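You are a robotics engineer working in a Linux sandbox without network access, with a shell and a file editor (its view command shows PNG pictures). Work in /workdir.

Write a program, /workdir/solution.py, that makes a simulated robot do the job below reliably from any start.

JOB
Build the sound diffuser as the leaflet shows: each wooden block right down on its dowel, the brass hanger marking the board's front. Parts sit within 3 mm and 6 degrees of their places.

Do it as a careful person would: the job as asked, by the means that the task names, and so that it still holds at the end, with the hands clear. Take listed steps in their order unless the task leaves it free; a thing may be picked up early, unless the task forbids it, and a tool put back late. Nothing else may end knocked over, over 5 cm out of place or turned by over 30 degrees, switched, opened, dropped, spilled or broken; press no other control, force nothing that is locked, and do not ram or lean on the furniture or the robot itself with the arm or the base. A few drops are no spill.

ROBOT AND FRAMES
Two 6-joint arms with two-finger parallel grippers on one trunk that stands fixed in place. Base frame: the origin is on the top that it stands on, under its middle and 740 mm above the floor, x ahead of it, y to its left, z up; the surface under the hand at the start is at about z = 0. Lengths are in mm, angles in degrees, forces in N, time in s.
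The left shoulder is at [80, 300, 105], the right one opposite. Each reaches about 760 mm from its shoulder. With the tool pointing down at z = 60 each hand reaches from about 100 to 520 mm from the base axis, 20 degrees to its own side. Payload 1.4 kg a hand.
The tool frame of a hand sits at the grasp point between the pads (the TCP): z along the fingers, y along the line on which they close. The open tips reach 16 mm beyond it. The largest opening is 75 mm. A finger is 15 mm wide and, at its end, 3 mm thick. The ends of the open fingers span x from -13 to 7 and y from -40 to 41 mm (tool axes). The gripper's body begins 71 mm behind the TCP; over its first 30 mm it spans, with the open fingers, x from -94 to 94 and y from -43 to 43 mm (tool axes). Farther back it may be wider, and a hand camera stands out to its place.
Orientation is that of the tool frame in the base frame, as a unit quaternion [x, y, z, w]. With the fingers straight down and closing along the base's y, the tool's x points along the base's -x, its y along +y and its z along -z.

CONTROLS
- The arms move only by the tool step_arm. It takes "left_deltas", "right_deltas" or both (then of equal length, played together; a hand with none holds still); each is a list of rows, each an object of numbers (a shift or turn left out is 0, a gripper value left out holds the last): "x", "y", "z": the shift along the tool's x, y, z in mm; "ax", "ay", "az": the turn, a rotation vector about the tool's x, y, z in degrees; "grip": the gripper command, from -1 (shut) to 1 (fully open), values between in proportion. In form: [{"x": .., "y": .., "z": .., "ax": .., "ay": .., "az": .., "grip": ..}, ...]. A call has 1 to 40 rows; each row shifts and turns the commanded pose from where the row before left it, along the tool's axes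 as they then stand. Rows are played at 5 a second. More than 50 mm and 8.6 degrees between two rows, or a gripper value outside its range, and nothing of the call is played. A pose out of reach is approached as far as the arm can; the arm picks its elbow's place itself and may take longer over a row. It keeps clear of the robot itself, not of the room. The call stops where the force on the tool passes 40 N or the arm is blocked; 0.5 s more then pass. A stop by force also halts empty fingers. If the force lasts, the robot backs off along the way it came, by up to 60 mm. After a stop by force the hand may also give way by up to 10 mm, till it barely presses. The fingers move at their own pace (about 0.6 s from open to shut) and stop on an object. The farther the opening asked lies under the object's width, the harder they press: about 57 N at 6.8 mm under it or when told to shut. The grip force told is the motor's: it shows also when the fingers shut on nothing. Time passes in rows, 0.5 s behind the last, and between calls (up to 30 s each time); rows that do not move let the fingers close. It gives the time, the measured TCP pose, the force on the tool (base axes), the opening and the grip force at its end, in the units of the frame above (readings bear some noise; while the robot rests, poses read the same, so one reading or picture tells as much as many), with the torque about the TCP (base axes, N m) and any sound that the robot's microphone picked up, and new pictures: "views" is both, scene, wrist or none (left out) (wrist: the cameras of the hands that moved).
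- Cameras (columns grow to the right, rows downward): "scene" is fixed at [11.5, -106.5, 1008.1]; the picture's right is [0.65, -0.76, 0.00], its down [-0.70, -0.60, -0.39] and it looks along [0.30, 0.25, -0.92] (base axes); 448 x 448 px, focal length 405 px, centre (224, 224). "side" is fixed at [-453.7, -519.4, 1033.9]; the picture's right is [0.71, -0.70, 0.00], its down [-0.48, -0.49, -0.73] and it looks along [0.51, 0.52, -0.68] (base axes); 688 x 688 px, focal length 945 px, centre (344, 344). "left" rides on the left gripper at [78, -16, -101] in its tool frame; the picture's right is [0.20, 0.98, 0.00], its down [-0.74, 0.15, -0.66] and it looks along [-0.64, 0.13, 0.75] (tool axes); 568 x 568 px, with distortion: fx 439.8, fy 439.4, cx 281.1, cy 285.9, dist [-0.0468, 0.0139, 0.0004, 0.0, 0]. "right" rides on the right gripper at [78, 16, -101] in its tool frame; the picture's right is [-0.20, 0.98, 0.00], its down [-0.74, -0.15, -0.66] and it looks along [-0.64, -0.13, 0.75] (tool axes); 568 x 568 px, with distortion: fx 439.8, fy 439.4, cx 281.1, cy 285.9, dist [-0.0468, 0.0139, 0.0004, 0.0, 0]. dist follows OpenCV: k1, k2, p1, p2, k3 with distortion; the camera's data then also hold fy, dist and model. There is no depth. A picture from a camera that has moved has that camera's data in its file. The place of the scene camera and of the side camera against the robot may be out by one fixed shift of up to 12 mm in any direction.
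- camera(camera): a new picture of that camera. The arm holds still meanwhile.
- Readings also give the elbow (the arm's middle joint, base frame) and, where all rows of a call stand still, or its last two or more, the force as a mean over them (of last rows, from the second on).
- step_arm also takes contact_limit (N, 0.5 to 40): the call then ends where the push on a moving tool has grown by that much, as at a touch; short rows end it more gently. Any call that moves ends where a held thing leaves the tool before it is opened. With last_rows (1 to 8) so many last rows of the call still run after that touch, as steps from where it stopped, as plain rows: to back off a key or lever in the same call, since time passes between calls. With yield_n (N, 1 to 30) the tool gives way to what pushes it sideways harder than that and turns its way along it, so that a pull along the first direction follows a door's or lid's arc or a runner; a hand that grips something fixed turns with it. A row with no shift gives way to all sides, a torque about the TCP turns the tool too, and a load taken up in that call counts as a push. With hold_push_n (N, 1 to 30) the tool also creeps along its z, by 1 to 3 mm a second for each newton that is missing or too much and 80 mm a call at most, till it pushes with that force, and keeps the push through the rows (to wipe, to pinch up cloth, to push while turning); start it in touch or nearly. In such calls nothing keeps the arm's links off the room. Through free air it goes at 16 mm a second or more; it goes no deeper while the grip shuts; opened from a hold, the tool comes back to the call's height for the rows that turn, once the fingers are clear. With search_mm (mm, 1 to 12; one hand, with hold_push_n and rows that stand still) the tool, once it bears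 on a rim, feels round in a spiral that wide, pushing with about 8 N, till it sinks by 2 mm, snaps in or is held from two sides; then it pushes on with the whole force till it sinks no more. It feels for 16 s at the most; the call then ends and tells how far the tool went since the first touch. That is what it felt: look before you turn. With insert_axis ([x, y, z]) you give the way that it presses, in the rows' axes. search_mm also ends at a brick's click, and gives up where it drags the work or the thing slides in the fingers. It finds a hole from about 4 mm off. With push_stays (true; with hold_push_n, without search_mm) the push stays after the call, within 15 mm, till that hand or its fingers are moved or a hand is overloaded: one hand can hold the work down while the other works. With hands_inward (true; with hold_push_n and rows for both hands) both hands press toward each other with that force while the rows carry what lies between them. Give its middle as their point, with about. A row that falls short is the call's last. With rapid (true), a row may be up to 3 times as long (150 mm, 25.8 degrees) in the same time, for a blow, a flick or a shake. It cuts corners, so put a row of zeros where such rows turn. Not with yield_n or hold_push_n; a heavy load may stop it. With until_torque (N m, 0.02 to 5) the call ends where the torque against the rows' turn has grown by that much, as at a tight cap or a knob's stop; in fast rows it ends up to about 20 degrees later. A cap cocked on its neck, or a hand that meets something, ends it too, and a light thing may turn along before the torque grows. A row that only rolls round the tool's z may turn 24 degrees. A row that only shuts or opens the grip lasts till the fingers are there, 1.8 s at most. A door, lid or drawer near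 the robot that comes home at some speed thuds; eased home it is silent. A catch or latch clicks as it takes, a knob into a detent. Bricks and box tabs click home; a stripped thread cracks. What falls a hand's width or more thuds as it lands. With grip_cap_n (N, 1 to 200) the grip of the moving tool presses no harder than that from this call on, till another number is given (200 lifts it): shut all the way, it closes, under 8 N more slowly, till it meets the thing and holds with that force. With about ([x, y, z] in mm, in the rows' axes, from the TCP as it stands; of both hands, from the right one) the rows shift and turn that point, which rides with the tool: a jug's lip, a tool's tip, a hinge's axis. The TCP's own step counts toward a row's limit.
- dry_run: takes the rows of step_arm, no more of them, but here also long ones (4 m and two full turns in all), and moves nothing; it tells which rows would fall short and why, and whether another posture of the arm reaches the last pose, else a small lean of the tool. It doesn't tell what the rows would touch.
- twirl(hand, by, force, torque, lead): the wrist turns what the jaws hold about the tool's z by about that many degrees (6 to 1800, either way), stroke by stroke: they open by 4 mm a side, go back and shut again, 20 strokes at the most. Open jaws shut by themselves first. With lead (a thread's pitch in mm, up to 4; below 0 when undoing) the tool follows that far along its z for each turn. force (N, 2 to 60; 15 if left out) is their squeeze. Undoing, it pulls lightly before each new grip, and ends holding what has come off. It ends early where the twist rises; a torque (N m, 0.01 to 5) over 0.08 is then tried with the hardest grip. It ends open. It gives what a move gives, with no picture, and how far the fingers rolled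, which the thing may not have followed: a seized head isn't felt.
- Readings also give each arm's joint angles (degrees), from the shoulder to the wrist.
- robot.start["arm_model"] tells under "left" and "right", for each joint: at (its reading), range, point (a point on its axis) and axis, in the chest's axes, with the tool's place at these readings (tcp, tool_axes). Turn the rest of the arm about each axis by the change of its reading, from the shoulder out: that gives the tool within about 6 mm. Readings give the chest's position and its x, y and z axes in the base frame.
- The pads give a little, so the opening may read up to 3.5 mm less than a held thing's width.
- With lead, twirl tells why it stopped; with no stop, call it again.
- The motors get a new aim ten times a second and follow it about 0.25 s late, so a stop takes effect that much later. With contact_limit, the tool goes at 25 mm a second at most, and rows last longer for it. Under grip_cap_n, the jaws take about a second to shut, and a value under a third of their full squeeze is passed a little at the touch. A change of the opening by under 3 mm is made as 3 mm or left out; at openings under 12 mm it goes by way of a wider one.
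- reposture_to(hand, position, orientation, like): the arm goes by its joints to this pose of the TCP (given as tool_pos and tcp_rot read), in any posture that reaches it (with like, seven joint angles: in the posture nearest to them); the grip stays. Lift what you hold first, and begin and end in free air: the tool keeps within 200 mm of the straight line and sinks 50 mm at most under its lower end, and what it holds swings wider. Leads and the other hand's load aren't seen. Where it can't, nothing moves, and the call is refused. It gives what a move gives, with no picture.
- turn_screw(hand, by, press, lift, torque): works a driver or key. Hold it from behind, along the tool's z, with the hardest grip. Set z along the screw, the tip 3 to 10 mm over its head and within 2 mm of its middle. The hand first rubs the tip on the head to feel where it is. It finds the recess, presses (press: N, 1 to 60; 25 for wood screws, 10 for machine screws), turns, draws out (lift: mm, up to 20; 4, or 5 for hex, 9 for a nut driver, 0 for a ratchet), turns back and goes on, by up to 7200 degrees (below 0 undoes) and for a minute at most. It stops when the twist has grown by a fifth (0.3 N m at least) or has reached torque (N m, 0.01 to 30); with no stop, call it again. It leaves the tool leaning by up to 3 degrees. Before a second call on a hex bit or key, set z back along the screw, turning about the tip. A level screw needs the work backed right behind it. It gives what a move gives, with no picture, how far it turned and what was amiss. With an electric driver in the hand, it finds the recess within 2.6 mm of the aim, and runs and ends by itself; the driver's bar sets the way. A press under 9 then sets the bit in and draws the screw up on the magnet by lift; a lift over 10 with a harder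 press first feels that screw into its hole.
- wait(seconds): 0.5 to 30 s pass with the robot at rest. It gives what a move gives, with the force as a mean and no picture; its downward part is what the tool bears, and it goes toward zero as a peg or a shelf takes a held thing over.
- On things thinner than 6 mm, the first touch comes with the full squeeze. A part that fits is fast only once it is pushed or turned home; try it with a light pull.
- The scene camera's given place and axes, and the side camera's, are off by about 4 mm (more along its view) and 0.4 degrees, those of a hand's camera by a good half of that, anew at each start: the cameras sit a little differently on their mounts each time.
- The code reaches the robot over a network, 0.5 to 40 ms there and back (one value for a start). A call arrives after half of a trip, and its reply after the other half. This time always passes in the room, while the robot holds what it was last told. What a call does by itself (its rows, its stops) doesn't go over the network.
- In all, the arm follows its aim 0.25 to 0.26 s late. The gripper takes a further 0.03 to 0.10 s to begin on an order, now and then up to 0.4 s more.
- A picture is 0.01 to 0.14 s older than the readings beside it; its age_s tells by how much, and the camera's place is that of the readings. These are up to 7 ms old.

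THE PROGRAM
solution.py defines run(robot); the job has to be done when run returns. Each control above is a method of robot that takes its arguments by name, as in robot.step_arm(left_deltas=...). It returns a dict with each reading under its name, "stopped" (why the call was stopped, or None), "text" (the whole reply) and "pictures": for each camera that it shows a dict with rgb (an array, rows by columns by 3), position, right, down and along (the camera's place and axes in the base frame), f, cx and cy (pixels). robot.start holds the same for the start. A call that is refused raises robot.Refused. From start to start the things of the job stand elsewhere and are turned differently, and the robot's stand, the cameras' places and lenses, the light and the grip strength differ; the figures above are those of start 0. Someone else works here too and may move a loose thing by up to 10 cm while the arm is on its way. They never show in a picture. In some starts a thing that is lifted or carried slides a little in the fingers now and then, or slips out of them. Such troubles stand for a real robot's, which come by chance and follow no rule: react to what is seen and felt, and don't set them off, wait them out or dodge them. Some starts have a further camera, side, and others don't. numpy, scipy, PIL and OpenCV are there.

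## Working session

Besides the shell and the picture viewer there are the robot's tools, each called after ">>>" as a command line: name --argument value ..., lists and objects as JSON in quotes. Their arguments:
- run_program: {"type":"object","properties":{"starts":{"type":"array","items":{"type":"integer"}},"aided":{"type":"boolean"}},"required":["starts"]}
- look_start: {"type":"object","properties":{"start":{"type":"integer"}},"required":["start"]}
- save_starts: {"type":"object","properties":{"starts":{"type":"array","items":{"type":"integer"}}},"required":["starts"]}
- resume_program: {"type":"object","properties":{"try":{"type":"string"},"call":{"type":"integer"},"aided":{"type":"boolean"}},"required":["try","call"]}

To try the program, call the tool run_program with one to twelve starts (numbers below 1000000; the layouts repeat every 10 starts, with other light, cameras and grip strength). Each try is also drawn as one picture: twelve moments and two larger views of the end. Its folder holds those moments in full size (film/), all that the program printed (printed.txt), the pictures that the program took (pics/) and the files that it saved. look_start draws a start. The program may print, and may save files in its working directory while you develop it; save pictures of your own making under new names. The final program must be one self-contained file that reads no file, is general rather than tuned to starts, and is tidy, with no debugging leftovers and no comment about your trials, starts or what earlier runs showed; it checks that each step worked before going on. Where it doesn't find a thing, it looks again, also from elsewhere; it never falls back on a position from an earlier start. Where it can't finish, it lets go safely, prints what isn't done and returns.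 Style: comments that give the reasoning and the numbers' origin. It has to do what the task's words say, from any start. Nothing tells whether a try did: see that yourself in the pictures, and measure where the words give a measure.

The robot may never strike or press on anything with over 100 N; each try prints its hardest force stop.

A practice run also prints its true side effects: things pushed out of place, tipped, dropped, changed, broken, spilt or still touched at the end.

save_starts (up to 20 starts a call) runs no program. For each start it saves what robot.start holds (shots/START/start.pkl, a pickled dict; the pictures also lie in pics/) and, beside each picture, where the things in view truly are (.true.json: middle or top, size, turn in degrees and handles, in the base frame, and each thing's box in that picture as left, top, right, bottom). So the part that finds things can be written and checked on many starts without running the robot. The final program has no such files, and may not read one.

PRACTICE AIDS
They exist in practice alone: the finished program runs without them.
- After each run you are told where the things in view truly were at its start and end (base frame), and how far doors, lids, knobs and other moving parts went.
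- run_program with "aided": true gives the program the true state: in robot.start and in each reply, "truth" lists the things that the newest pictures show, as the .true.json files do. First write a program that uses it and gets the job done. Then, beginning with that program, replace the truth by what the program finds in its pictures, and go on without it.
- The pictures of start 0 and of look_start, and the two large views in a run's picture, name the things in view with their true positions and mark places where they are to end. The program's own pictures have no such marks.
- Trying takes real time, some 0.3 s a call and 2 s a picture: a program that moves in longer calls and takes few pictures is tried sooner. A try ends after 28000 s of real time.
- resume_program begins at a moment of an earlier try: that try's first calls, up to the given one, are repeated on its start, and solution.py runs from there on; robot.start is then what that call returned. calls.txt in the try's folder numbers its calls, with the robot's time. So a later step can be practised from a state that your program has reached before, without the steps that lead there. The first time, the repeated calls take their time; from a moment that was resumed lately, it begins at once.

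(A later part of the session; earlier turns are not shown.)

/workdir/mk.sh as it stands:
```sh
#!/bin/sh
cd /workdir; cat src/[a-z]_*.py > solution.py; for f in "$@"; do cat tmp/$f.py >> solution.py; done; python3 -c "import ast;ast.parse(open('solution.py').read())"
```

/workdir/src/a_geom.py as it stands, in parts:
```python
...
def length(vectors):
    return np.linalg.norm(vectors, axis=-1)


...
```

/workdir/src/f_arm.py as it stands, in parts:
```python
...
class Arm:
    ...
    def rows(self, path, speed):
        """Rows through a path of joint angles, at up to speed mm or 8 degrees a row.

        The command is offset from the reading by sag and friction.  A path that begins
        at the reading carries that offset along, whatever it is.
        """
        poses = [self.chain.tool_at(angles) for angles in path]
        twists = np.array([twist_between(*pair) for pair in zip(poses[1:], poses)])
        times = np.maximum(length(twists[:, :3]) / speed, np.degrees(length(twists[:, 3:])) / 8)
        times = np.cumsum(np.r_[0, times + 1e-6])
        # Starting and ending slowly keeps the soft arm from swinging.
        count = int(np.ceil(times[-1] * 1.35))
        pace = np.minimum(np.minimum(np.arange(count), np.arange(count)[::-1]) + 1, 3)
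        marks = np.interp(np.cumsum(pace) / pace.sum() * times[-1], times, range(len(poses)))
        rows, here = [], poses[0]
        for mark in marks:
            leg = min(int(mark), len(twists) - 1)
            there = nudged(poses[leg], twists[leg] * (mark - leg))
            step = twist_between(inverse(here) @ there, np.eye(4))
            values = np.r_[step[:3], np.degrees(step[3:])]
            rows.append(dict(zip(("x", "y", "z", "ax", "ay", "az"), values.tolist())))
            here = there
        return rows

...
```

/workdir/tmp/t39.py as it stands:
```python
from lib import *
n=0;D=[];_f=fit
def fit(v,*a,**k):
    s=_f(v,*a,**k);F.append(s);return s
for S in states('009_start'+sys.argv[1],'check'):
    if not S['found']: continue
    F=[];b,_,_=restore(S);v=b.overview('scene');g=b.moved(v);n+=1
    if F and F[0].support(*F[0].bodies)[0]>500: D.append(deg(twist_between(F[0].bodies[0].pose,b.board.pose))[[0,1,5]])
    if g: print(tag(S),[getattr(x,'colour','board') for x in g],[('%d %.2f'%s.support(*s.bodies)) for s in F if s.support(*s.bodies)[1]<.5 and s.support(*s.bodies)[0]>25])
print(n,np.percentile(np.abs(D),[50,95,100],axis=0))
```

```bash
cd /workdir/tmp && export OMP_NUM_THREADS=1 && sed -i "s/^for S in states/import lib;lib.fit=fit\nfor S in states/" t39.py && (timeout 560 python3 t39.py '[12]*' > o0.txt 2>&1 & timeout 560 python3 t39.py '[3-9]*' > o1.txt 2>&1; wait); cat o0.txt o1.txt; grep -n "check" ../runs/009_start5/trace.txt | tail -8 | cut -c1-200; grep -h "LOST" ../runs/009_start*/trace.txt | grep check | cut -c1-220
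```

```text
009_start10#57 ['white'] ['37 0.33']
009_start22#122 ['red'] ['81 0.33']
009_start22#125 ['black'] ['79 0.33']
009_start23#87 ['blue'] ['65 0.37']
009_start27#112 ['blue'] ['68 0.30']
211 [[0.15 0.21 0.1 ]
 [0.65 0.64 0.32]
 [2.21 0.73 0.62]]
009_start5#325 ['board'] []
009_start5#328 ['board'] []
118 [[0.31 0.48 0.11]
 [0.8  1.79 0.48]
 [1.72 4.33 2.9 ]]
540:  #418 check _949/0.73 a111/0.90 a111/0.85 a111/0.84 
546:  #421 check _720/0.75 a0/0.00 a0/0.00 a111/0.87 
549:  #423 check _974/0.75 a111/0.89 a111/0.85 a111/0.86 
555:  #426 check _1000/0.74 a111/0.90 a111/0.86 a0/0.00 
591:  #454 check _984/0.75 a0/0.00 a13/0.32 
621:  #477 check _957/0.76 a3/0.00 
640:  #492 check _717/0.79 a0/0.00 
670:  #516 check _983/0.75 
  #57 check _222/0.68 d0/0.00 d80/0.82 d81/0.79 u96/0.91 u86/0.92 u96/0.75 u96/0.86 i0/0.00 i42/0.30 a48/0.90 a0/0.00 a0/0.00 LOST white[311. 228.  13.] 
  #139 check _723/0.68 d81/0.84 d81/0.79 u0/0.00 u26/0.40 a111/0.89 a111/0.81 i0/0.00 u96/0.89 u96/0.80 a111/0.88 d81/0.82 LOST blue[443. 250.  34.] 
  #36 check _738/0.78 d81/0.96 d81/0.92 d81/0.80 u96/0.92 u80/0.35 u96/0.87 u96/0.91 i66/0.87 i0/0.00 i18/0.84 a105/0.94 a111/0.87 a111/0.80 LOST blue[313. 294.  34.] 
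  #122 check _862/0.77 d81/0.91 d81/0.82 u96/0.93 u96/0.91 a111/0.86 a111/0.81 a82/0.88 u96/0.85 u96/0.89 d81/0.33 LOST red[ 95. -26.  24.] 
  #125 check _862/0.77 d0/0.00 d35/0.91 u96/0.92 u96/0.89 a79/0.33 a0/0.00 a9/0.71 u96/0.85 u96/0.89 d81/0.91 LOST black[436. -89.  44.] 
  #150 check _140/0.88 d0/0.00 u96/0.93 u96/0.92 a111/0.90 a0/0.00 u0/0.00 u96/0.90 d81/0.92 a50/0.27 LOST black[436. -89.  45.] 
  #155 check _172/0.87 d0/0.00 u96/0.93 u96/0.92 a111/0.89 a0/0.00 u0/0.00 u96/0.91 d81/0.93 a44/0.30 LOST black[435. -89.  44.] 
  #183 check _212/0.86 d0/0.00 u96/0.93 u96/0.92 a111/0.90 a0/0.00 u0/0.00 u96/0.87 a43/0.36 LOST black[435. -89.  45.] 
  #188 check _220/0.85 d0/0.00 u96/0.93 u96/0.92 a111/0.89 a0/0.00 u0/0.00 u96/0.85 a55/0.28 LOST black[435. -89.  45.] 
  #193 check _237/0.84 d0/0.00 u96/0.93 u96/0.92 a111/0.90 a0/0.00 u0/0.00 u96/0.85 a59/0.34 LOST black[435. -89.  45.] 
  #87 check _546/0.73 d81/0.88 d81/0.85 d81/0.77 u96/0.89 u70/0.36 u0/0.00 u18/0.95 i0/0.00 a111/0.88 a0/0.00 a111/0.83 LOST blue[329. 314.  34.] 
  #36 check _498/0.81 d0/0.00 d27/0.76 d0/0.00 u96/0.90 u96/0.89 u96/0.91 u84/0.91 i0/0.00 i66/0.79 i62/0.38 a111/0.88 a111/0.80 a88/0.90 LOST white[238. 317.  13.] 
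  #112 check _92/0.85 d0/0.00 d81/0.92 u60/0.87 u96/0.87 u96/0.92 u71/0.31 i14/0.89 a98/0.74 a0/0.00 a51/0.61 d51/0.82 LOST blue[315. 313.  34.] 
  #34 check _738/0.74 d81/0.90 d81/0.87 d81/0.79 u76/0.36 u96/0.93 u95/0.92 u96/0.94 i66/0.92 i0/0.00 i66/0.78 a111/0.94 a111/0.85 a111/0.77 LOST blue[293. 286.  34.] 
  #56 check _779/0.74 d81/0.89 d81/0.86 d81/0.79 u96/0.93 u96/0.92 u96/0.95 i0/0.00 i65/0.80 a111/0.94 a111/0.87 a111/0.77 u71/0.35 LOST blue[293. 285.  34.] 
  #136 check _717/0.74 d81/0.88 d81/0.77 u0/0.00 u43/0.28 i0/0.00 a111/0.94 a111/0.80 u72/0.95 u96/0.86 a111/0.81 d81/0.91 LOST blue[442. 246.  34.] 
  #145 check _728/0.73 d62/0.87 d81/0.84 d81/0.85 u0/0.00 u89/0.29 i0/0.00 a111/0.92 a111/0.82 u96/0.69 u96/0.74 a111/0.87 LOST blue[451. 201.  34.] 
  #150 check _754/0.72 d62/0.86 d81/0.86 d81/0.85 u0/0.00 i0/0.00 a111/0.92 a111/0.82 u96/0.71 u96/0.75 a111/0.87 u96/0.36 LOST blue[452. 202.  34.] 
  #155 check _754/0.72 d62/0.87 d81/0.83 d81/0.85 u0/0.00 i0/0.00 a111/0.91 a111/0.81 u96/0.68 u96/0.70 a111/0.87 u96/0.33 LOST blue[452. 202.  34.] 
```

```bash
cd /workdir/runs && sed -n '385,440p' 009_start5/trace.txt | cut -c1-200; grep -n "#57 \|#58 \|#6[0-9] " 009_start10/trace.txt | cut -c1-220;  grep -n "#8[5-9] \|#9[0-2] " 009_start23/trace.txt | cut -c1-220
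```

```text
  #295 t488.5 l n1 [428.3  14.1  90.3] F [ 3.2 -0.6  2.9] w 34.1   
  #296 t489.3 l n1 [427.8  13.8  90.4] F [ 5.2 -1.   1.9] w 34.1   
  #297 t490.2 l n2 [426.4  13.8  87.9] F [0.4 3.4 3.4] w 34.1   
  #298 t491.2 l n2 [426.2  13.9  87. ] F [2.2 2.6 7. ] w 34.1   
  #299 t491.9 l n1 [425.9  14.6  88.2] F [1.1 0.2 0.1] w 34.1   
     press (8, 14) False [-0.6  3.8  3.1  0.7 -0.1  0.5] [-2.5  4.6  0.8  0.4  0.3  0.8]
  #300 t492.7 l n1 [426.   13.9  87.4] F [-3.7  6.4 -0.1] w 34.1   
  #301 t493.4 l n1 [426.7  11.1  90.4] F [-8.9  8.1 -3. ] w 34.1   
  #302 t494.2 l n1 [427.   11.4  90. ] F [-0.1  2.8  0.3] w 34.1   
  #303 look 233 0.74 fits 1 jump [ 0.5  2.1 -0.6  0.2 -0.   0.1] load 30 0.74 [ 8.2  0.7 19.8 -0.1 25.8  0.1]
  #304 t495.7 l n1 [426.8   9.8  91. ] F [ 6.4 -1.8  1.5] w 34.1   
  #305 t496.4 l n1 [426.9   8.   92.3] F [-3.1  4.8 -0.9] w 34.1   
  #306 t497.6 l n3 [427.2   7.1  89.1] F [3.  1.6 3.5] w 34.1   
  #307 t498.5 l n2 [427.3   7.4  88.5] F [2.  1.9 7.3] w 34.1   
  #308 t499.3 l n1 [427.1   7.5  89.1] F [-3.1  3.7 -1.1] w 34.1   
     press (8, 14) False [-0.4  0.2  3.9 -0.   0.2 -0. ] [-0.3 -0.2  0.5 -0.7 -0.5  0. ]
  #309 t500.1 l n1 [430.2   5.3  93.9] F [-6.1  6.9 -2.6] w 34.1   
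  #310 t500.8 l n1 [430.1   5.3  94.4] F [1.3 2.3 0. ] w 34.1   
  #311 t501.6 l n1 [430.1   5.3  94.6] F [ 4.4 -1.   1.9] w 34.1   
  #312 look 198 0.00 fits 5 jump [0. 0. 0. 0. 0. 0.] load 29 0.72 [ 8.   0.7 20.   0.  25.7  0.1]
>>> Looking again: the board is not seen where it was
  #313 t510.5 l n5 [432.8  -3.3 136. ] F [-3.7  3.  -2.5] w 34.1   
  #314 t515.6 l n21 [ 229.4 -130.    78. ] F [ 1.6 -6.7  1.7] w 34.1   
  #315 look 248 0.68 fits 1 jump [-0.9 -1.4  1.1 -0.2  0.   0.1] load 46 0.60 [ 7.8  0.8 20.2  0.2 25.6  0.1]
  #316 t517.6 l n2 [ 228.6 -124.6   62.6] F [ 2.4 -8.   0.4] w 34.1   
  #317 t518.3 l n1 [ 232.8 -125.9   64.9] F [-1.1  2.3 -0.7] w 34.1   
  #318 t519.3 l n2 [ 233.2 -126.8   61.2] F [ 1.6 -7.8  2.7] w 34.1   
  #319 t520.2 l n2 [ 233.2 -126.8   60.4] F [-0.3 -3.3  5.8] w 34.1   
  #320 t521.0 l n1 [ 234.  -126.6   61.1] F [-1.4  5.3 -2. ] w 34.1   
     press (4, 12) False [ 0.7 -0.3  6.7 -0.6 -0.1 -0.2] [ 1.9 -0.9  2.9 -0.4  0.  -0.2]
  #321 t521.9 l n1 [ 234.3 -126.5   61.3] F [-0.2  1.8 -0.7] w 46.2   
  #322 t523.1 l n3 [ 235.5 -126.1  100.4] F [-4.9  8.9 -3.2] w 46.2   
  #323 look 431 0.71 fits 1 jump [ 0.  -0.2  0.2 -0.1 -0.1  0. ]
     anchor blue[ 228. -119.   34.] 71 0.86 [ 6.2  2.   0.1 -0.  -0.   0. ]
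  #324 t528.7 l n22 [295.9 406.5 149. ] F [3.7 0.4 1.8] w 46.2   
  #325 check _911/0.72 a111/0.88 a111/0.86 a111/0.88 u96/0.89 u96/0.90 u96/0.75 
  #325 search 0.1s [] all
MOVE blue[451. 201.  34.] left lean 16 lift 36 ease 15 10 (1, 1) cpu 3.3
  #326 t535.1 l n10 [463.  205.4 104.9] F [-0.7  2.   1.7] w 50.2   
  #327 look 81 0.77 fits 1 jump [ 0.4 -0.6  0.2 -0.1 -0.  -0.2]
     anchor blue[452. 200.  34.] 72 0.85 [ 1.2 -0.8 -0.   0.1  0.1 -0.4]
  #328 check _945/0.73 a111/0.91 a111/0.86 a111/0.86 u0/0.00 u96/0.83 u96/0.73 
  #329 t537.2 l n2 [462.6 202.8  87.4] F [-1.   1.6  0.6] w 50.2   
  #330 t538.6 l n2 [462.2 202.3  64.7] F [-0.7  0.7  0.9] w 50.2 {'contact_limit': 18.0}  
  #331 t539.4 l n1 [464.8 204.1  62.7] F [-6.7  2.3 -2.5] w 50.2   
  #332 t540.8 l n1 [465.  204.1  63.1] F [ 0.1  0.1 -0.3] w 34.1   
  #333 t543.7 l n11 [390.5  49.9 139.7] F [ 6.9 -5.1  2.3] w 34.1   
  #334 look 300 0.49 fits 5 jump [-1.   3.8 -1.3  0.4  0.2  0.4] load 51 0.49 [ 4.8  0.1 31.9  0.5 16.3 -0.2]
  #335 t553.0 l n1 [390.4  45.4 135.1] F [-0.1 -0.7 -0.5] w 34.1   
  #336 t553.7 l n1 [390.9  45.4 135.5] F [ 0.3  0.2 -1.1] w 34.1   
  #337 t554.9 l n3 [392.8  43.7 125.4] F [ 1.   0.  -0.2] w 34.1   
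     press (8, 14) True [-0.2  0.6  4.7  0.2 -0.   0.1] [ 1.8 -0.9 -5.5 -0.1 -0.2 -0.1]
  #338 t555.7 l n1 [393.6  43.6 115.2] F [ 2.2 -1.5  1.6] w 34.1   
  #339 t556.8 l n3 [394.   43.5 104.8] F [ 0.9 -1.2  0.3] w 34.1   
     press (8, 14) True [-0.8 -0.4  5.3 -0.2 -0.4 -0.1] [-0.4 -0.4 -5.   0.1 -0.2 -0.1]
  #340 t557.6 l n1 [392.8  45.8  97. ] F [ 3.2 -4.   1.3] w 34.1   
75:  #57 check _222/0.68 d0/0.00 d80/0.82 d81/0.79 u96/0.91 u86/0.92 u96/0.75 u96/0.86 i0/0.00 i42/0.30 a48/0.90 a0/0.00 a0/0.00 LOST white[311. 228.  13.] 
77:  #58 t119.1 l n23 [287.5 394.  156.1] F [4.6 1.6 1.9] w 50.4   
81:  #60 t124.5 r n13 [ 313.4 -109.3   65.3] F [ 0.6 -0.3  1.4] w 49.9   
82:  #61 look 345 0.85 fits 1 jump [-1.8 -1.   2.2  0.4 -0.1  0. ]
84:  #62 check _779/0.69 d32/0.89 d80/0.85 d81/0.81 u96/0.88 u86/0.92 u96/0.93 u96/0.87 i0/0.00 a84/0.47 a0/0.00 a0/0.00 i66/0.78 
85:  #63 t126.3 r n2 [ 318.6 -107.1   46.9] F [0.8 1.7 2.3] w 49.9   
86:  #64 t127.7 r n2 [ 318.9 -108.7   25.4] F [-0.9 -0.1  0.9] w 49.9 {'contact_limit': 18.0}  
87:  #65 t129.2 r n1 [ 319.2 -108.5   24.8] F [-0.3 -0.5  1.3] w 34.3   
88:  #66 t132.6 r n14 [281.1 118.   83.5] F [1.7 4.2 1.4] w 34.3   
89:  #67 look 580 0.78 fits 1 jump [ 0.6 -0.1 -1.4 -0.4  0.4 -0.1] load 32 0.81 [ 0.3  0.1 13.7 -0.4 24.5  0.2]
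90:  #68 t134.0 r n1 [280.4 119.6  78.6] F [2.4 3.7 2.6] w 34.3   
91:  #69 t135.2 r n3 [280.5 121.2  66.6] F [-0.2  1.3 -0.8] w 34.3   
108:  #85 t162.7 l n16 [455.5  25.5 126. ] F [-6.7  5.3 -3.8] w 50.4   
109:  #86 look 63 0.91 fits 1 jump [ 0.  -0.1 -0.4 -0.1 -0.   0. ]
111:  #87 check _546/0.73 d81/0.88 d81/0.85 d81/0.77 u96/0.89 u70/0.36 u0/0.00 u18/0.95 i0/0.00 a111/0.88 a0/0.00 a111/0.83 LOST blue[329. 314.  34.] 
113:  #88 t167.7 l n17 [282.8 395.7 154.3] F [1.7 0.6 1.7] w 50.4   
114:  #89 check _821/0.75 d81/0.86 d81/0.85 d81/0.76 u96/0.87 u96/0.78 u86/0.84 i66/0.73 a111/0.86 a111/0.73 a111/0.83 
115:  #89 search 1.0s ['blue[329. 314.  34.]'] all
117:  #90 t179.2 r n19 [456.6  14.5 134.4] F [5.  3.5 2.8] w 50.0   
118:  #91 look 265 0.80 fits 1 jump [ 0.4 -1.7 -0.6 -0.2  0.  -0.1]
120:  #92 check _821/0.75 d81/0.84 d81/0.86 d63/0.76 u96/0.86 u96/0.80 u86/0.87 i66/0.73 a11/0.85 a14/0.92 a111/0.82 u96/0.89 
```

```bash
cd /workdir/tmp && export OMP_NUM_THREADS=1 && (timeout 570 python3 mock.py 2 slip 1 > o0.txt 2>&1 & timeout 570 python3 mock.py 3 gone 0 > o1.txt 2>&1; wait); cat o0.txt; echo; cat o1.txt
```

```text
   mock: white lie [211.6   4.4  17.5]
#24 Looking again: the block slipped out of the fingers
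   mock: white lie [144.2  80.4  17.5]
#103 Looking again: the block slipped out of the fingers
   mock: red board [369.   83.2  66.9]
#178 Looking again: the block slipped out of the fingers
   mock: blue board [435.3  71.8  91.6]
#257 Looking again: the block slipped out of the fingers
#408 Done: every block is on its dowel.
mock end 2 slip 1 seated 14 calls 409 289s

#72 Looking again: the white block is not where it was
#106 Looking again: no white block is found
#140 Looking again: no white block is found
#178 Looking again: no white block is found
#209 Looking again: row too long
#245 Looking again: no white block is found
#281 Looking again: no white block is found
#319 Looking again: no white block is found
#354 Looking again: there is no free way
#355 Not done: blocks still to be placed: 1 white, 3 red, 4 blue, 3 black
mock end 3 gone 0 seated 3 calls 356 474s
```

```bash
cd /workdir/tmp && tail -32 mock/3_gone_0/trace.txt | cut -c1-200; grep -n -B4 -A6 "row too long" mock/3_gone_0/trace.txt | cut -c1-200
```

```text
LOOKOUT [ 290. -230.    0.] 1 ('right', array([ 259. , -176.3,  155.7]), -60)
  #340 t512.0 l n21 [280.2 400.4 155.9] F [0. 0. 0.] w 75.0   
  #341 t513.6 r n8 [ 259.3 -176.   157.3] F [0. 0. 0.] w 75.0   
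  #342 look 145 0.91 fits 1 jump [0.3 0.1 0.1 0.1 0.  0. ]
  #342 search 2.9s [] LACKING
LOOKOUT [290. -90.   0.] 1 ('left', array([230.1, -74. , 155.7]), -15)
  #343 t515.2 r n8 [ 279.7 -401.3  157.1] F [0. 0. 0.] w 75.0   
  #344 t519.0 l n19 [230.3 -73.6 156.3] F [0. 0. 0.] w 75.0   
  #345 look 683 0.86 fits 1 jump [ 0.2  0.3 -0.2 -0.   0.   0. ]
  #345 search 2.2s [] LACKING
LOOKOUT [290.  50.   0.] 1 ('right', array([228. ,  50. , 155.7]), 0)
  #346 t522.8 l n19 [279.9 400.2 156. ] F [0. 0. 0.] w 75.0   
  #347 t526.4 r n18 [227.8  50.3 156.2] F [0. 0. 0.] w 75.0   
  #348 look 711 0.89 fits 1 jump [-0.2 -0.  -0.   0.   0.   0. ]
  #348 search 2.2s [] LACKING
LOOKOUT [290. 190.   0.] 1 ('left', array([290. , 252. , 155.7]), -90)
  #349 t530.0 r n18 [ 279.9 -401.2  157.2] F [0. 0. 0.] w 75.0   
  #350 t534.0 l n20 [290.1 252.6 156.6] F [0. 0. 0.] w 75.0   
  #351 look 810 0.83 fits 1 jump [ 0.1 -0.2  0.2 -0.  -0.  -0. ]
  #351 search 2.2s [] LACKING
LOOKOUT [290. 330.   0.] 1 ('left', array([290. , 268. , 155.7]), 90)
  #352 t540.2 l n31 [290.3 268.1 156.4] F [0. 0. 0.] w 75.0   
  #353 look 113 0.92 fits 1 jump [ 0.   0.2  0.2  0.1 -0.  -0. ]
  #353 search 2.3s [] LACKING
LOOKOUT [ 150. -230.    0.] 1 ('left', array([ 174.6, -138.2,  155.7]), -105)
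  #354 t547.0 l n34 [ 174.8 -137.8  156. ] F [0. 0. 0.] w 75.0   
  #355 look 9 0.89 fits 1 jump [-0.1 -0.  -0.2 -0.   0.   0. ]
  #355 search 2.5s [] LACKING
LOOKOUT [150. -90.   0.] 1 ('left', array([ 88. , -90. , 155.7]), 0)
>>> Looking again: there is no free way
  #356 t551.8 l n24 [279.9 400.2 155.8] F [0. 0. 0.] w 75.0   
>>> Not done: blocks still to be placed: 1 white, 3 red, 4 blue, 3 black
336-  #208 look 557 0.84 fits 1 jump [-0.1 -0.1  0.1  0.   0.   0. ]
337-  #208 search 2.6s [] LACKING
338-LOOKOUT [290. 330.   0.] 1 ('left', array([259. , 276.3, 155.6]), 60)
339-  #209 t276.4 r n22 [ 280.2 -400.   155.4] F [0. 0. 0.] w 75.0   
340:>>> Looking again: row too long
341-  #211 t276.6 l n1 [279.8 400.2 156.1] F [0. 0. 0.] w 75.0   
342-  #212 check _797/0.85 d81/0.82 d81/0.77 d81/0.81 u96/0.80 u96/0.85 u96/0.80 u96/0.82 a111/0.80 a111/0.79 a111/0.78 [ 0.3 -0.1 -0. ]
343-LOOKOUT [ 430. -230.    0.] 1 ('right', array([ 386.2, -273.8,  155.6]), 45)
344-  #213 t279.0 r n12 [ 386.5 -274.   155.8] F [0. 0. 0.] w 75.0   
345-  #214 look 133 0.74 fits 1 jump [-0.1  0.6 -0.4  0.   0.   0. ]
346-  #214 search 2.3s [] LACKING
```

```bash
cd /workdir && python3 - <<'E'
p='src/f_arm.py';s=open(p).read()
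s=s.replace('''        """Rows through a path of joint angles, at up to speed mm or 8 degrees a row.
''','''        """Rows through a path of joint angles, at about speed mm or 6.8 degrees a row.
''')
s=s.replace('''        times = np.maximum(length(twists[:, :3]) / speed, np.degrees(length(twists[:, 3:])) / 8)
''','''        times = np.maximum(length(twists[:, :3]) / speed, np.degrees(length(twists[:, 3:])) / 6.8)
''')
s=s.replace('''        # Starting and ending slowly keeps the soft arm from swinging.
''','''        # Starting and ending slowly keeps the soft arm from swinging.  It makes a middle
        # row up to 1.24 times as long, which stays within the robot's 50 mm and 8.6 degrees.
''')
open(p,'w').write(s)
E
./mk.sh dev drop1 drop
```

```text
(no output)
```

>>> run_program --starts '[0,1,2,3,4,5,6,7,8,9]' --aided true

```text
start 0: the program ran to its end; ended at 884 s after 463 calls; force stops 0; side effects: none; picture: runs/011_start0/film.png
truly, at the start (base frame, mm): diffuser board middle [327.0, 102.0, 16.0], turned -92.0 degrees; white diffuser block middle [221.0, 234.0, 13.0], turned -77.0 degrees; white diffuser block middle [321.0, -105.0, 13.0], turned -80.0 degrees; white diffuser block middle [146.0, 224.0, 13.0], turned -73.0 degrees; red diffuser block middle [159.0, -12.0, 24.0], turned -94.0 degrees; white diffuser block middle [315.0, 224.0, 13.0], turned -93.0 degrees; red diffuser block middle [312.0, -30.0, 24.0], turned -108.0 degrees; blue diffuser block middle [299.0, 285.0, 34.0], turned -76.0 degrees; red diffuser block middle [181.0, -68.0, 24.0], turned -93.0 degrees; blue diffuser block middle [385.0, 221.0, 34.0], turned -90.0 degrees; black diffuser block middle [376.0, -47.0, 45.0], turned -111.0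 degrees; blue diffuser block middle [412.0, 322.0, 34.0], turned -63.0 degrees; black diffuser block middle [387.0, -121.0, 45.0], turned -110.0 degrees; blue diffuser block middle [448.0, 246.0, 34.0], turned -81.0 degrees; black diffuser block middle [455.0, -70.0, 45.0], turned -78.0 degrees; orange knob middle [415.0, 410.0, 9.0], turned -180.0 degrees
truly, at the end (base frame, mm): diffuser board middle [327.0, 102.0, 16.0], turned -92.0 degrees; white diffuser block middle [284.0, 122.0, 31.0], turned -93.0 degrees; white diffuser block middle [319.0, 84.0, 31.0], turned -2.0 degrees; white diffuser block middle [358.0, 155.0, 31.0], turned 178.0 degrees; red diffuser block middle [322.0, 157.0, 42.0], turned 178.0 degrees; white diffuser block middle [390.0, 45.0, 31.0], turned 88.0 degrees; red diffuser block middle [393.0, 118.0, 42.0], turned -92.0 degrees; blue diffuser block middle [391.0, 82.0, 52.0], turned 178.0 degrees; red diffuser block middle [282.0, 49.0, 42.0], turned -92.0 degrees; blue diffuser block middle [317.0, 49.0, 52.0], turned -92.0 degrees; black diffuser block middle [320.0, 120.0, 63.0], turned -2.0 degrees; blue diffuser block middle [283.0, 86.0, 52.0], turned 178.0 degrees; black diffuser block middle [394.0, 154.0, 63.0], turned 178.0 degrees; blue diffuser block middle [357.0, 119.0, 52.0], turned -93.0 degrees; black diffuser block middle [354.0, 47.0, 63.0], turned -92.0 degrees; white piano key middle [304.0, 422.0, 8.0], turned -89.0 degrees
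#43 Looking again: dropped for practice: table white
#135 Looking again: dropped for practice: table red
#184 Looking again: the block slipped out of the fingers
#273 Looking again: dropped for practice: table blue
#351 Looking again: dropped for practice: table black
#463 Done: every block is on its dowel.

start 1: the program ran to its end; ended at 1041 s after 503 calls; force stops 0; side effects: none; picture: runs/011_start1/film.png
truly, at the start (base frame, mm): diffuser board middle [368.0, 74.0, 16.0], turned -96.0 degrees; white diffuser block middle [222.0, 121.0, 13.0], turned -65.0 degrees; white diffuser block middle [138.0, 47.0, 13.0], turned -126.0 degrees; white diffuser block middle [184.0, 249.0, 13.0], turned -100.0 degrees; red diffuser block middle [167.0, -32.0, 24.0], turned -110.0 degrees; white diffuser block middle [275.0, 210.0, 13.0], turned -65.0 degrees; red diffuser block middle [332.0, -57.0, 24.0], turned -94.0 degrees; blue diffuser block middle [320.0, 290.0, 34.0], turned -78.0 degrees; red diffuser block middle [262.0, -119.0, 24.0], turned -64.0 degrees; blue diffuser block middle [378.0, 226.0, 34.0], turned -106.0 degrees; black diffuser block middle [400.0, -63.0, 45.0], turned -95.0 degrees; blue diffuser block middle [447.0, 287.0, 34.0], turned -112.0 degrees; black diffuser block middle [385.0, -124.0, 45.0], turned -79.0 degrees; blue diffuser block middle [455.0, 221.0, 34.0], turned -92.0 degrees; black diffuser block middle [456.0, -105.0, 45.0], turned -91.0 degrees; orange knob middle [415.0, 410.0, 9.0], turned -180.0 degrees
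truly, at the end (base frame, mm): diffuser board middle [368.0, 74.0, 16.0], turned -96.0 degrees; white diffuser block middle [403.0, 125.0, 31.0], turned 174.0 degrees; white diffuser block middle [327.0, 97.0, 31.0], turned 84.0 degrees; white diffuser block middle [359.0, 57.0, 31.0], turned 85.0 degrees; red diffuser block middle [319.0, 25.0, 42.0], turned -96.0 degrees; white diffuser block middle [427.0, 13.0, 31.0], turned 83.0 degrees; red diffuser block middle [435.0, 85.0, 42.0], turned -96.0 degrees; blue diffuser block middle [399.0, 89.0, 52.0], turned -96.0 degrees; red diffuser block middle [367.0, 129.0, 42.0], turned -6.0 degrees; blue diffuser block middle [355.0, 21.0, 52.0], turned -96.0 degrees; black diffuser block middle [439.0, 121.0, 63.0], turned -96.0 degrees; blue diffuser block middle [431.0, 49.0, 52.0], turned -97.0 degrees; black diffuser block middle [363.0, 93.0, 63.0], turned 174.0 degrees; blue diffuser block middle [323.0, 61.0, 52.0], turned 174.0 degrees; black diffuser block middle [391.0, 17.0, 63.0], turned 174.0 degrees; white piano key middle [304.0, 422.0, 8.0], turned -89.0 degrees
#27 Looking again: dropped for practice: table white
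#48 Looking again: the white block is not where it was
#118 Looking again: the white block is not where it was
#149 Looking again: dropped for practice: table red
#220 Looking again: dropped for practice: board blue
#321 Looking again: the block slipped out of the fingers
#345 Looking again: something has been moved
#437 Looking again: dropped for practice: table black
#503 Done: every block is on its dowel.

start 2: the program ran to its end; ended at 840 s after 411 calls; force stops 0; side effects: none; picture: runs/011_start2/film.png
truly, at the start (base frame, mm): diffuser board middle [376.0, 98.0, 16.0], turned -95.0 degrees; white diffuser block middle [260.0, 233.0, 13.0], turned -91.0 degrees; white diffuser block middle [160.0, 62.0, 13.0], turned -158.0 degrees; white diffuser block middle [178.0, 196.0, 13.0], turned -52.0 degrees; red diffuser block middle [153.0, -9.0, 24.0], turned -90.0 degrees; white diffuser block middle [315.0, 221.0, 13.0], turned -87.0 degrees; red diffuser block middle [320.0, -36.0, 24.0], turned -104.0 degrees; blue diffuser block middle [331.0, 274.0, 34.0], turned -99.0 degrees; red diffuser block middle [297.0, -120.0, 24.0], turned -67.0 degrees; blue diffuser block middle [396.0, 236.0, 34.0], turned -97.0 degrees; black diffuser block middle [375.0, -66.0, 45.0], turned -87.0 degrees; blue diffuser block middle [441.0, 320.0, 34.0], turned -124.0 degrees; black diffuser block middle [385.0, -163.0, 45.0], turned -113.0 degrees; blue diffuser block middle [460.0, 238.0, 34.0], turned -87.0 degrees; black diffuser block middle [437.0, -102.0, 45.0], turned -104.0 degrees; orange knob middle [415.0, 410.0, 9.0], turned -180.0 degrees
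truly, at the end (base frame, mm): diffuser board middle [377.0, 98.0, 16.0], turned -95.0 degrees; white diffuser block middle [335.0, 119.0, 31.0], turned -95.0 degrees; white diffuser block middle [368.0, 80.0, 31.0], turned -95.0 degrees; white diffuser block middle [410.0, 149.0, 31.0], turned 175.0 degrees; red diffuser block middle [329.0, 47.0, 42.0], turned -95.0 degrees; white diffuser block middle [438.0, 38.0, 31.0], turned 175.0 degrees; red diffuser block middle [443.0, 111.0, 42.0], turned -93.0 degrees; blue diffuser block middle [332.0, 83.0, 52.0], turned -95.0 degrees; red diffuser block middle [374.0, 153.0, 42.0], turned -5.0 degrees; blue diffuser block middle [407.0, 114.0, 52.0], turned -5.0 degrees; black diffuser block middle [401.0, 41.0, 63.0], turned -5.0 degrees; blue diffuser block middle [440.0, 74.0, 52.0], turned -96.0 degrees; black diffuser block middle [371.0, 116.0, 63.0], turned -95.0 degrees; blue diffuser block middle [365.0, 44.0, 52.0], turned -94.0 degrees; black diffuser block middle [492.0, 119.0, 18.0], turned 178.0 degrees; white piano key middle [307.0, 371.0, 8.0], turned -91.0 degrees
#35 Looking again: the white block is not where it was
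#128 Looking again: something has been moved
#133 Looking again: something has been moved
#138 Looking again: something has been moved
#170 Looking again: dropped for practice: board blue
#191 Looking again: something has been moved
#344 Looking again: dropped for practice: board black
#388 Looking again: no black block can be taken to its place
#390 Looking again: no black block can be taken to its place
#391 Looking again: no black block can be taken to its place
#392 Looking again: no black block can be taken to its place
#399 Looking again: no black block can be taken to its place
#401 Looking again: no black block can be taken to its place
#402 Looking again: no black block can be taken to its place
#403 Looking again: no black block can be taken to its place
#410 Looking again: no black block can be taken to its place
#411 Not done: blocks still to be placed: 1 black

start 3: the program ran to its end; ended at 712 s after 225 calls; force stops 0; side effects: none; picture: runs/011_start3/film.png
truly, at the start (base frame, mm): diffuser board middle [311.0, 87.0, 16.0], turned -93.0 degrees; white diffuser block middle [207.0, 224.0, 13.0], turned -88.0 degrees; white diffuser block middle [160.0, -4.0, 13.0], turned -110.0 degrees; white diffuser block middle [114.0, 155.0, 13.0], turned -128.0 degrees; red diffuser block middle [161.0, -72.0, 24.0], turned -74.0 degrees; white diffuser block middle [265.0, 232.0, 13.0], turned -79.0 degrees; red diffuser block middle [303.0, -53.0, 24.0], turned -97.0 degrees; blue diffuser block middle [328.0, 313.0, 34.0], turned -98.0 degrees; red diffuser block middle [311.0, -162.0, 24.0], turned -99.0 degrees; blue diffuser block middle [388.0, 211.0, 34.0], turned -99.0 degrees; black diffuser block middle [380.0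, -37.0, 45.0], turned -97.0 degrees; blue diffuser block middle [428.0, 306.0, 34.0], turned -67.0 degrees; black diffuser block middle [384.0, -151.0, 45.0], turned -86.0 degrees; blue diffuser block middle [443.0, 211.0, 34.0], turned -86.0 degrees; black diffuser block middle [458.0, 20.0, 45.0], turned -100.0 degrees; orange knob middle [415.0, 410.0, 9.0], turned -180.0 degrees
truly, at the end (base frame, mm): diffuser board middle [311.0, 87.0, 16.0], turned -93.0 degrees; white diffuser block middle [269.0, 107.0, 31.0], turned -3.0 degrees; white diffuser block middle [302.0, 69.0, 31.0], turned -92.0 degrees; white diffuser block middle [373.0, 29.0, 31.0], turned 83.0 degrees; red diffuser block middle [341.0, 74.0, 36.0], turned -167.0 degrees; white diffuser block middle [343.0, 140.0, 31.0], turned 177.0 degrees; red diffuser block middle [277.0, -52.0, 24.0], turned -79.0 degrees; blue diffuser block middle [328.0, 313.0, 34.0], turned -98.0 degrees; red diffuser block middle [311.0, -162.0, 24.0], turned -99.0 degrees; blue diffuser block middle [388.0, 211.0, 34.0], turned -99.0 degrees; black diffuser block middle [169.0, -32.0, 18.0], turned 46.0 degrees; blue diffuser block middle [428.0, 306.0, 34.0], turned -67.0 degrees; black diffuser block middle [384.0, -151.0, 45.0], turned -86.0 degrees; blue diffuser block middle [443.0, 211.0, 34.0], turned -86.0 degrees; black diffuser block middle [458.0, 20.0, 45.0], turned -100.0 degrees; white piano key middle [304.0, 422.0, 8.0], turned -89.0 degrees
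#27 Looking again: dropped for practice: table white
#128 Looking again: dropped for practice: board red
#165 Looking again: the red block is not where it was
#176 Looking again: dropped for practice: board black
#199 Looking again: no red block can be taken to its place
#203 Looking again: no red block can be taken to its place
#205 Looking again: no red block can be taken to its place
#206 Looking again: no red block can be taken to its place
#213 Looking again: no red block can be taken to its place
#215 Looking again: no red block can be taken to its place
#216 Looking again: no red block can be taken to its place
#217 Looking again: no red block can be taken to its place
#224 Looking again: no red block can be taken to its place
#225 Not done: blocks still to be placed: 3 red, 4 blue, 3 black

start 4: the program ran to its end; ended at 629 s after 186 calls; force stops 0; side effects: none; picture: runs/011_start4/film.png
truly, at the start (base frame, mm): diffuser board middle [349.0, 94.0, 16.0], turned -89.0 degrees; white diffuser block middle [227.0, 212.0, 13.0], turned -83.0 degrees; white diffuser block middle [215.0, -39.0, 13.0], turned -90.0 degrees; white diffuser block middle [237.0, 306.0, 13.0], turned -77.0 degrees; red diffuser block middle [150.0, -73.0, 24.0], turned -95.0 degrees; white diffuser block middle [283.0, 222.0, 13.0], turned -81.0 degrees; red diffuser block middle [311.0, -51.0, 24.0], turned -85.0 degrees; blue diffuser block middle [314.0, 297.0, 34.0], turned -86.0 degrees; red diffuser block middle [272.0, -125.0, 24.0], turned -99.0 degrees; blue diffuser block middle [404.0, 227.0, 34.0], turned -90.0 degrees; black diffuser block middle [383.0, -54.0, 45.0], turned -70.0 degrees; blue diffuser block middle [418.0, 289.0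, 34.0], turned -69.0 degrees; black diffuser block middle [395.0, -138.0, 45.0], turned -64.0 degrees; blue diffuser block middle [459.0, 231.0, 34.0], turned -89.0 degrees; black diffuser block middle [453.0, -31.0, 45.0], turned -125.0 degrees; orange knob middle [415.0, 410.0, 9.0], turned -180.0 degrees
truly, at the end (base frame, mm): diffuser board middle [349.0, 94.0, 16.0], turned -89.0 degrees; white diffuser block middle [342.0, 76.0, 31.0], turned -89.0 degrees; white diffuser block middle [-51.0, 105.0, 18.0], turned -96.0 degrees; white diffuser block middle [305.0, 111.0, 31.0], turned 0.0 degrees; red diffuser block middle [150.0, -73.0, 24.0], turned -95.0 degrees; white diffuser block middle [377.0, 149.0, 31.0], turned -89.0 degrees; red diffuser block middle [311.0, -51.0, 24.0], turned -85.0 degrees; blue diffuser block middle [314.0, 297.0, 34.0], turned -86.0 degrees; red diffuser block middle [272.0, -125.0, 24.0], turned -99.0 degrees; blue diffuser block middle [404.0, 227.0, 34.0], turned -90.0 degrees; black diffuser block middle [383.0, -54.0, 45.0], turned -70.0 degrees; blue diffuser block middle [418.0, 289.0, 34.0], turned -69.0 degrees; black diffuser block middle [395.0, -138.0, 45.0], turned -64.0 degrees; blue diffuser block middle [459.0, 231.0, 34.0], turned -89.0 degrees; black diffuser block middle [453.0, -31.0, 45.0], turned -125.0 degrees; white piano key middle [304.0, 422.0, 8.0], turned -89.0 degrees
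#20 Looking again: something has been moved
#32 Looking again: dropped for practice: table white
#69 Looking again: the white block is not where it was
#104 Looking again: the white block is not where it was
#125 Looking again: the white block is not where it was
#165 Looking again: no white block can be taken to its place
#167 Looking again: no white block can be taken to its place
#174 Looking again: no white block can be taken to its place
#176 Looking again: no white block can be taken to its place
#177 Looking again: no white block can be taken to its place
#178 Looking again: no white block can be taken to its place
#185 Looking again: no white block can be taken to its place
#186 Not done: blocks still to be placed: 1 white, 3 red, 4 blue, 3 black

start 5: the program ran to its end; ended at 736 s after 444 calls; force stops 0; side effects: none; picture: runs/011_start5/film.png
truly, at the start (base frame, mm): diffuser board middle [363.0, 38.0, 16.0], turned -90.0 degrees; white diffuser block middle [203.0, 132.0, 13.0], turned -123.0 degrees; white diffuser block middle [241.0, -108.0, 13.0], turned -94.0 degrees; white diffuser block middle [197.0, 225.0, 13.0], turned -64.0 degrees; red diffuser block middle [134.0, -48.0, 24.0], turned -57.0 degrees; white diffuser block middle [303.0, 178.0, 13.0], turned -91.0 degrees; red diffuser block middle [221.0, 8.0, 24.0], turned 31.0 degrees; blue diffuser block middle [300.0, 234.0, 34.0], turned -82.0 degrees; red diffuser block middle [320.0, -103.0, 24.0], turned -66.0 degrees; blue diffuser block middle [373.0, 170.0, 34.0], turned -88.0 degrees; black diffuser block middle [384.0, -98.0, 45.0], turned -78.0 degrees; blue diffuser block middle [408.0, 264.0, 34.0], turned -121.0 degrees; black diffuser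 block middle [381.0, -208.0, 45.0], turned -71.0 degrees; blue diffuser block middle [462.0, 204.0, 34.0], turned -87.0 degrees; black diffuser block middle [452.0, -138.0, 45.0], turned -84.0 degrees; orange knob middle [415.0, 360.0, 9.0], turned -180.0 degrees
truly, at the end (base frame, mm): diffuser board middle [363.0, 38.0, 16.0], turned -90.0 degrees; white diffuser block middle [356.0, 20.0, 31.0], turned -90.0 degrees; white diffuser block middle [392.0, 93.0, 31.0], turned -90.0 degrees; white diffuser block middle [319.0, 56.0, 31.0], turned -90.0 degrees; red diffuser block middle [320.0, -17.0, 42.0], turned 0.0 degrees; white diffuser block middle [428.0, -16.0, 31.0], turned -90.0 degrees; red diffuser block middle [356.0, 92.0, 42.0], turned 0.0 degrees; blue diffuser block middle [356.0, -17.0, 52.0], turned -180.0 degrees; red diffuser block middle [428.0, 57.0, 42.0], turned -90.0 degrees; blue diffuser block middle [428.0, 20.0, 52.0], turned 90.0 degrees; black diffuser block middle [428.0, 93.0, 63.0], turned -90.0 degrees; blue diffuser block middle [320.0, 20.0, 52.0], turned 91.0 degrees; black diffuser block middle [356.0, 56.0, 63.0], turned -90.0 degrees; blue diffuser block middle [392.0, 57.0, 52.0], turned -90.0 degrees; black diffuser block middle [392.0, -16.0, 63.0], turned -90.0 degrees; white piano key middle [309.0, 423.0, 8.0], turned -90.0 degrees
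#26 Looking again: dropped for practice: table white
#97 Looking again: dropped for practice: table blue
#145 Looking again: dropped for practice: table red
#362 Looking again: dropped for practice: table black
#444 Done: every block is on its dowel.

start 6: the program ran to its end; ended at 350 s after 190 calls; force stops 0; side effects: none; picture: runs/011_start6/film.png
truly, at the start (base frame, mm): diffuser board middle [288.0, 48.0, 16.0], turned -86.0 degrees; white diffuser block middle [140.0, 154.0, 13.0], turned -79.0 degrees; white diffuser block middle [129.0, -23.0, 13.0], turned -113.0 degrees; white diffuser block middle [192.0, 237.0, 13.0], turned -92.0 degrees; red diffuser block middle [96.0, -83.0, 24.0], turned -83.0 degrees; white diffuser block middle [207.0, 180.0, 13.0], turned -114.0 degrees; red diffuser block middle [252.0, -105.0, 24.0], turned -67.0 degrees; blue diffuser block middle [279.0, 250.0, 34.0], turned -71.0 degrees; red diffuser block middle [344.0, -160.0, 24.0], turned -93.0 degrees; blue diffuser block middle [329.0, 187.0, 34.0], turned -93.0 degrees; black diffuser block middle [343.0, -100.0, 45.0], turned -33.0 degrees; blue diffuser block middle [344.0, 271.0, 34.0], turned -105.0 degrees; black diffuser block middle [406.0, -168.0, 45.0], turned -79.0 degrees; blue diffuser block middle [426.0, 86.0, 34.0], turned -80.0 degrees; black diffuser block middle [412.0, -80.0, 45.0], turned -73.0 degrees; orange knob middle [365.0, 360.0, 9.0], turned -180.0 degrees
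truly, at the end (base frame, mm): diffuser board middle [288.0, 48.0, 16.0], turned -86.0 degrees; white diffuser block middle [282.0, 30.0, 31.0], turned 5.0 degrees; white diffuser block middle [142.0, 49.0, 18.0], turned 17.0 degrees; white diffuser block middle [243.0, 63.0, 31.0], turned -176.0 degrees; red diffuser block middle [96.0, -83.0, 24.0], turned -83.0 degrees; white diffuser block middle [314.0, 104.0, 31.0], turned -86.0 degrees; red diffuser block middle [252.0, -105.0, 24.0], turned -67.0 degrees; blue diffuser block middle [279.0, 250.0, 34.0], turned -71.0 degrees; red diffuser block middle [344.0, -160.0, 24.0], turned -93.0 degrees; blue diffuser block middle [329.0, 187.0, 34.0], turned -93.0 degrees; black diffuser block middle [343.0, -100.0, 45.0], turned -33.0 degrees; blue diffuser block middle [344.0, 271.0, 34.0], turned -105.0 degrees; black diffuser block middle [406.0, -168.0, 45.0], turned -79.0 degrees; blue diffuser block middle [426.0, 86.0, 34.0], turned -80.0 degrees; black diffuser block middle [412.0, -80.0, 45.0], turned -73.0 degrees; white piano key middle [254.0, 372.0, 8.0], turned -89.0 degrees
#26 Looking again: dropped for practice: table white
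#89 Looking again: the fingers met something on the way down
#100 Looking again: the fingers met something on the way down
#111 Looking again: the fingers met something on the way down
#122 Looking again: the fingers met something on the way down
#139 Looking again: the fingers met something on the way down
#150 Looking again: the fingers met something on the way down
#161 Looking again: the fingers met something on the way down
#172 Looking again: the fingers met something on the way down
#189 Looking again: the fingers met something on the way down
#190 Not done: blocks still to be placed: 1 white, 3 red, 4 blue, 3 black

start 7: the program ran to its end; ended at 708 s after 427 calls; force stops 0; side effects: none; picture: runs/011_start7/film.png
truly, at the start (base frame, mm): diffuser board middle [379.0, 83.0, 16.0], turned -96.0 degrees; white diffuser block middle [210.0, 231.0, 13.0], turned -107.0 degrees; white diffuser block middle [312.0, -107.0, 13.0], turned -92.0 degrees; white diffuser block middle [157.0, 164.0, 13.0], turned -63.0 degrees; red diffuser block middle [126.0, -37.0, 24.0], turned -54.0 degrees; white diffuser block middle [234.0, 96.0, 13.0], turned -96.0 degrees; red diffuser block middle [311.0, -41.0, 24.0], turned -90.0 degrees; blue diffuser block middle [310.0, 313.0, 34.0], turned -85.0 degrees; red diffuser block middle [329.0, -166.0, 24.0], turned -127.0 degrees; blue diffuser block middle [369.0, 222.0, 34.0], turned -81.0 degrees; black diffuser block middle [383.0, -54.0, 45.0], turned -91.0 degrees; blue diffuser block middle [411.0, 306.0, 34.0], turned -88.0 degrees; black diffuser block middle [423.0, -145.0, 45.0], turned -74.0 degrees; blue diffuser block middle [479.0, 250.0, 34.0], turned -77.0 degrees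; black diffuser block middle [466.0, -59.0, 45.0], turned -103.0 degrees; orange knob middle [415.0, 410.0, 9.0], turned -180.0 degrees
truly, at the end (base frame, mm): diffuser board middle [379.0, 83.0, 16.0], turned -96.0 degrees; white diffuser block middle [337.0, 105.0, 31.0], turned -5.0 degrees; white diffuser block middle [439.0, 22.0, 31.0], turned -96.0 degrees; white diffuser block middle [370.0, 65.0, 31.0], turned 85.0 degrees; red diffuser block middle [331.0, 32.0, 42.0], turned -6.0 degrees; white diffuser block middle [413.0, 134.0, 31.0], turned 175.0 degrees; red diffuser block middle [377.0, 138.0, 42.0], turned -95.0 degrees; blue diffuser block middle [410.0, 98.0, 52.0], turned -95.0 degrees; red diffuser block middle [446.0, 94.0, 42.0], turned -96.0 degrees; blue diffuser block middle [442.0, 58.0, 52.0], turned 84.0 degrees; black diffuser block middle [374.0, 101.0, 63.0], turned -95.0 degrees; blue diffuser block middle [334.0, 69.0, 52.0], turned 175.0 degrees; black diffuser block middle [403.0, 25.0, 63.0], turned -95.0 degrees; blue diffuser block middle [366.0, 29.0, 52.0], turned -95.0 degrees; black diffuser block middle [449.0, 131.0, 63.0], turned -96.0 degrees; white piano key middle [304.0, 422.0, 8.0], turned -89.0 degrees
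#45 Looking again: dropped for practice: table white
#117 Looking again: dropped for practice: table red
#210 Looking again: dropped for practice: table blue
#317 Looking again: dropped for practice: table black
#427 Done: every block is on its dowel.

start 8: the program ran to its end; ended at 1044 s after 501 calls; force stops 0; side effects: none; picture: runs/011_start8/film.png
truly, at the start (base frame, mm): diffuser board middle [296.0, 41.0, 16.0], turned -86.0 degrees; white diffuser block middle [200.0, 180.0, 13.0], turned -103.0 degrees; white diffuser block middle [249.0, -120.0, 13.0], turned -81.0 degrees; white diffuser block middle [265.0, 188.0, 13.0], turned -80.0 degrees; red diffuser block middle [126.0, -76.0, 24.0], turned -113.0 degrees; white diffuser block middle [371.0, 176.0, 13.0], turned 109.0 degrees; red diffuser block middle [319.0, -105.0, 24.0], turned -20.0 degrees; blue diffuser block middle [323.0, 236.0, 34.0], turned -104.0 degrees; red diffuser block middle [367.0, -184.0, 24.0], turned -58.0 degrees; blue diffuser block middle [464.0, 97.0, 34.0], turned -95.0 degrees; black diffuser block middle [389.0, -105.0, 45.0], turned -106.0 degrees; blue diffuser block middle [414.0, 247.0, 34.0], turned -97.0 degrees; black diffuser block middle [449.0, -163.0, 45.0], turned -115.0 degrees; blue diffuser block middle [438.0, 171.0, 34.0], turned 111.0 degrees; black diffuser block middle [488.0, -37.0, 45.0], turned -108.0 degrees; orange knob middle [415.0, 360.0, 9.0], turned -180.0 degrees
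truly, at the end (base frame, mm): diffuser board middle [296.0, 41.0, 16.0], turned -86.0 degrees; white diffuser block middle [291.0, 23.0, 31.0], turned 5.0 degrees; white diffuser block middle [252.0, 56.0, 31.0], turned -86.0 degrees; white diffuser block middle [321.0, 97.0, 31.0], turned -86.0 degrees; red diffuser block middle [257.0, -17.0, 42.0], turned 4.0 degrees; white diffuser block middle [365.0, -9.0, 31.0], turned 95.0 degrees; red diffuser block middle [360.0, 63.0, 42.0], turned 4.0 degrees; blue diffuser block middle [363.0, 27.0, 52.0], turned 95.0 degrees; red diffuser block middle [285.0, 95.0, 42.0], turned -85.0 degrees; blue diffuser block middle [324.0, 61.0, 52.0], turned 4.0 degrees; black diffuser block middle [329.0, -11.0, 63.0], turned -176.0 degrees; blue diffuser block middle [255.0, 19.0, 52.0], turned 94.0 degrees; black diffuser block middle [357.0, 99.0, 63.0], turned 94.0 degrees; blue diffuser block middle [293.0, -14.0, 52.0], turned -86.0 degrees; black diffuser block middle [288.0, 59.0, 63.0], turned -175.0 degrees; white piano key middle [304.0, 372.0, 8.0], turned -89.0 degrees
#79 Looking again: dropped for practice: board blue
#89 Looking again: the white block is not where it was
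#103 Looking again: dropped for practice: table white
#156 Looking again: dropped for practice: table red
#342 Looking again: dropped for practice: table black
#423 Looking again: the block slipped out of the fingers
#451 Looking again: the block slipped out of the fingers
#501 Done: every block is on its dowel.

start 9: the program ran to its end; ended at 819 s after 448 calls; force stops 0; side effects: none; picture: runs/011_start9/film.png
truly, at the start (base frame, mm): diffuser board middle [366.0, 84.0, 16.0], turned -87.0 degrees; white diffuser block middle [248.0, 236.0, 13.0], turned -96.0 degrees; white diffuser block middle [210.0, -14.0, 13.0], turned -72.0 degrees; white diffuser block middle [118.0, 167.0, 13.0], turned -52.0 degrees; red diffuser block middle [128.0, -52.0, 24.0], turned -75.0 degrees; white diffuser block middle [214.0, 164.0, 13.0], turned -99.0 degrees; red diffuser block middle [181.0, 89.0, 24.0], turned -60.0 degrees; blue diffuser block middle [328.0, 288.0, 34.0], turned -84.0 degrees; red diffuser block middle [305.0, -150.0, 24.0], turned -86.0 degrees; blue diffuser block middle [391.0, 225.0, 34.0], turned -100.0 degrees; black diffuser block middle [390.0, -48.0, 45.0], turned -96.0 degrees; blue diffuser block middle [420.0, 332.0, 34.0], turned -117.0 degrees; black diffuser block middle [493.0, -116.0, 45.0], turned -105.0 degrees; blue diffuser block middle [449.0, 272.0, 34.0], turned -79.0 degrees; black diffuser block middle [371.0, -103.0, 45.0], turned -82.0 degrees; orange knob middle [415.0, 410.0, 9.0], turned -180.0 degrees
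truly, at the end (base frame, mm): diffuser board middle [366.0, 84.0, 16.0], turned -87.0 degrees; white diffuser block middle [434.0, 33.0, 31.0], turned -87.0 degrees; white diffuser block middle [393.0, 140.0, 31.0], turned -177.0 degrees; white diffuser block middle [360.0, 66.0, 31.0], turned -177.0 degrees; red diffuser block middle [431.0, 105.0, 42.0], turned -88.0 degrees; white diffuser block middle [322.0, 101.0, 31.0], turned 3.0 degrees; red diffuser block middle [326.0, 28.0, 42.0], turned 3.0 degrees; blue diffuser block middle [324.0, 64.0, 52.0], turned -178.0 degrees; red diffuser block middle [357.0, 139.0, 42.0], turned 93.0 degrees; blue diffuser block middle [394.0, 104.0, 52.0], turned -177.0 degrees; black diffuser block middle [398.0, 31.0, 63.0], turned 2.0 degrees; blue diffuser block middle [432.0, 70.0, 52.0], turned 3.0 degrees; black diffuser block middle [358.0, 102.0, 63.0], turned 3.0 degrees; blue diffuser block middle [362.0, 30.0, 52.0], turned -88.0 degrees; black diffuser block middle [428.0, 142.0, 63.0], turned -177.0 degrees; white piano key middle [307.0, 371.0, 8.0], turned -91.0 degrees
#19 Looking again: the white block is not where it was
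#33 Looking again: dropped for practice: board white
#166 Looking again: dropped for practice: table red
#226 Looking again: dropped for practice: table blue
#413 Looking again: dropped for practice: board black
#448 Done: every block is on its dowel.
```

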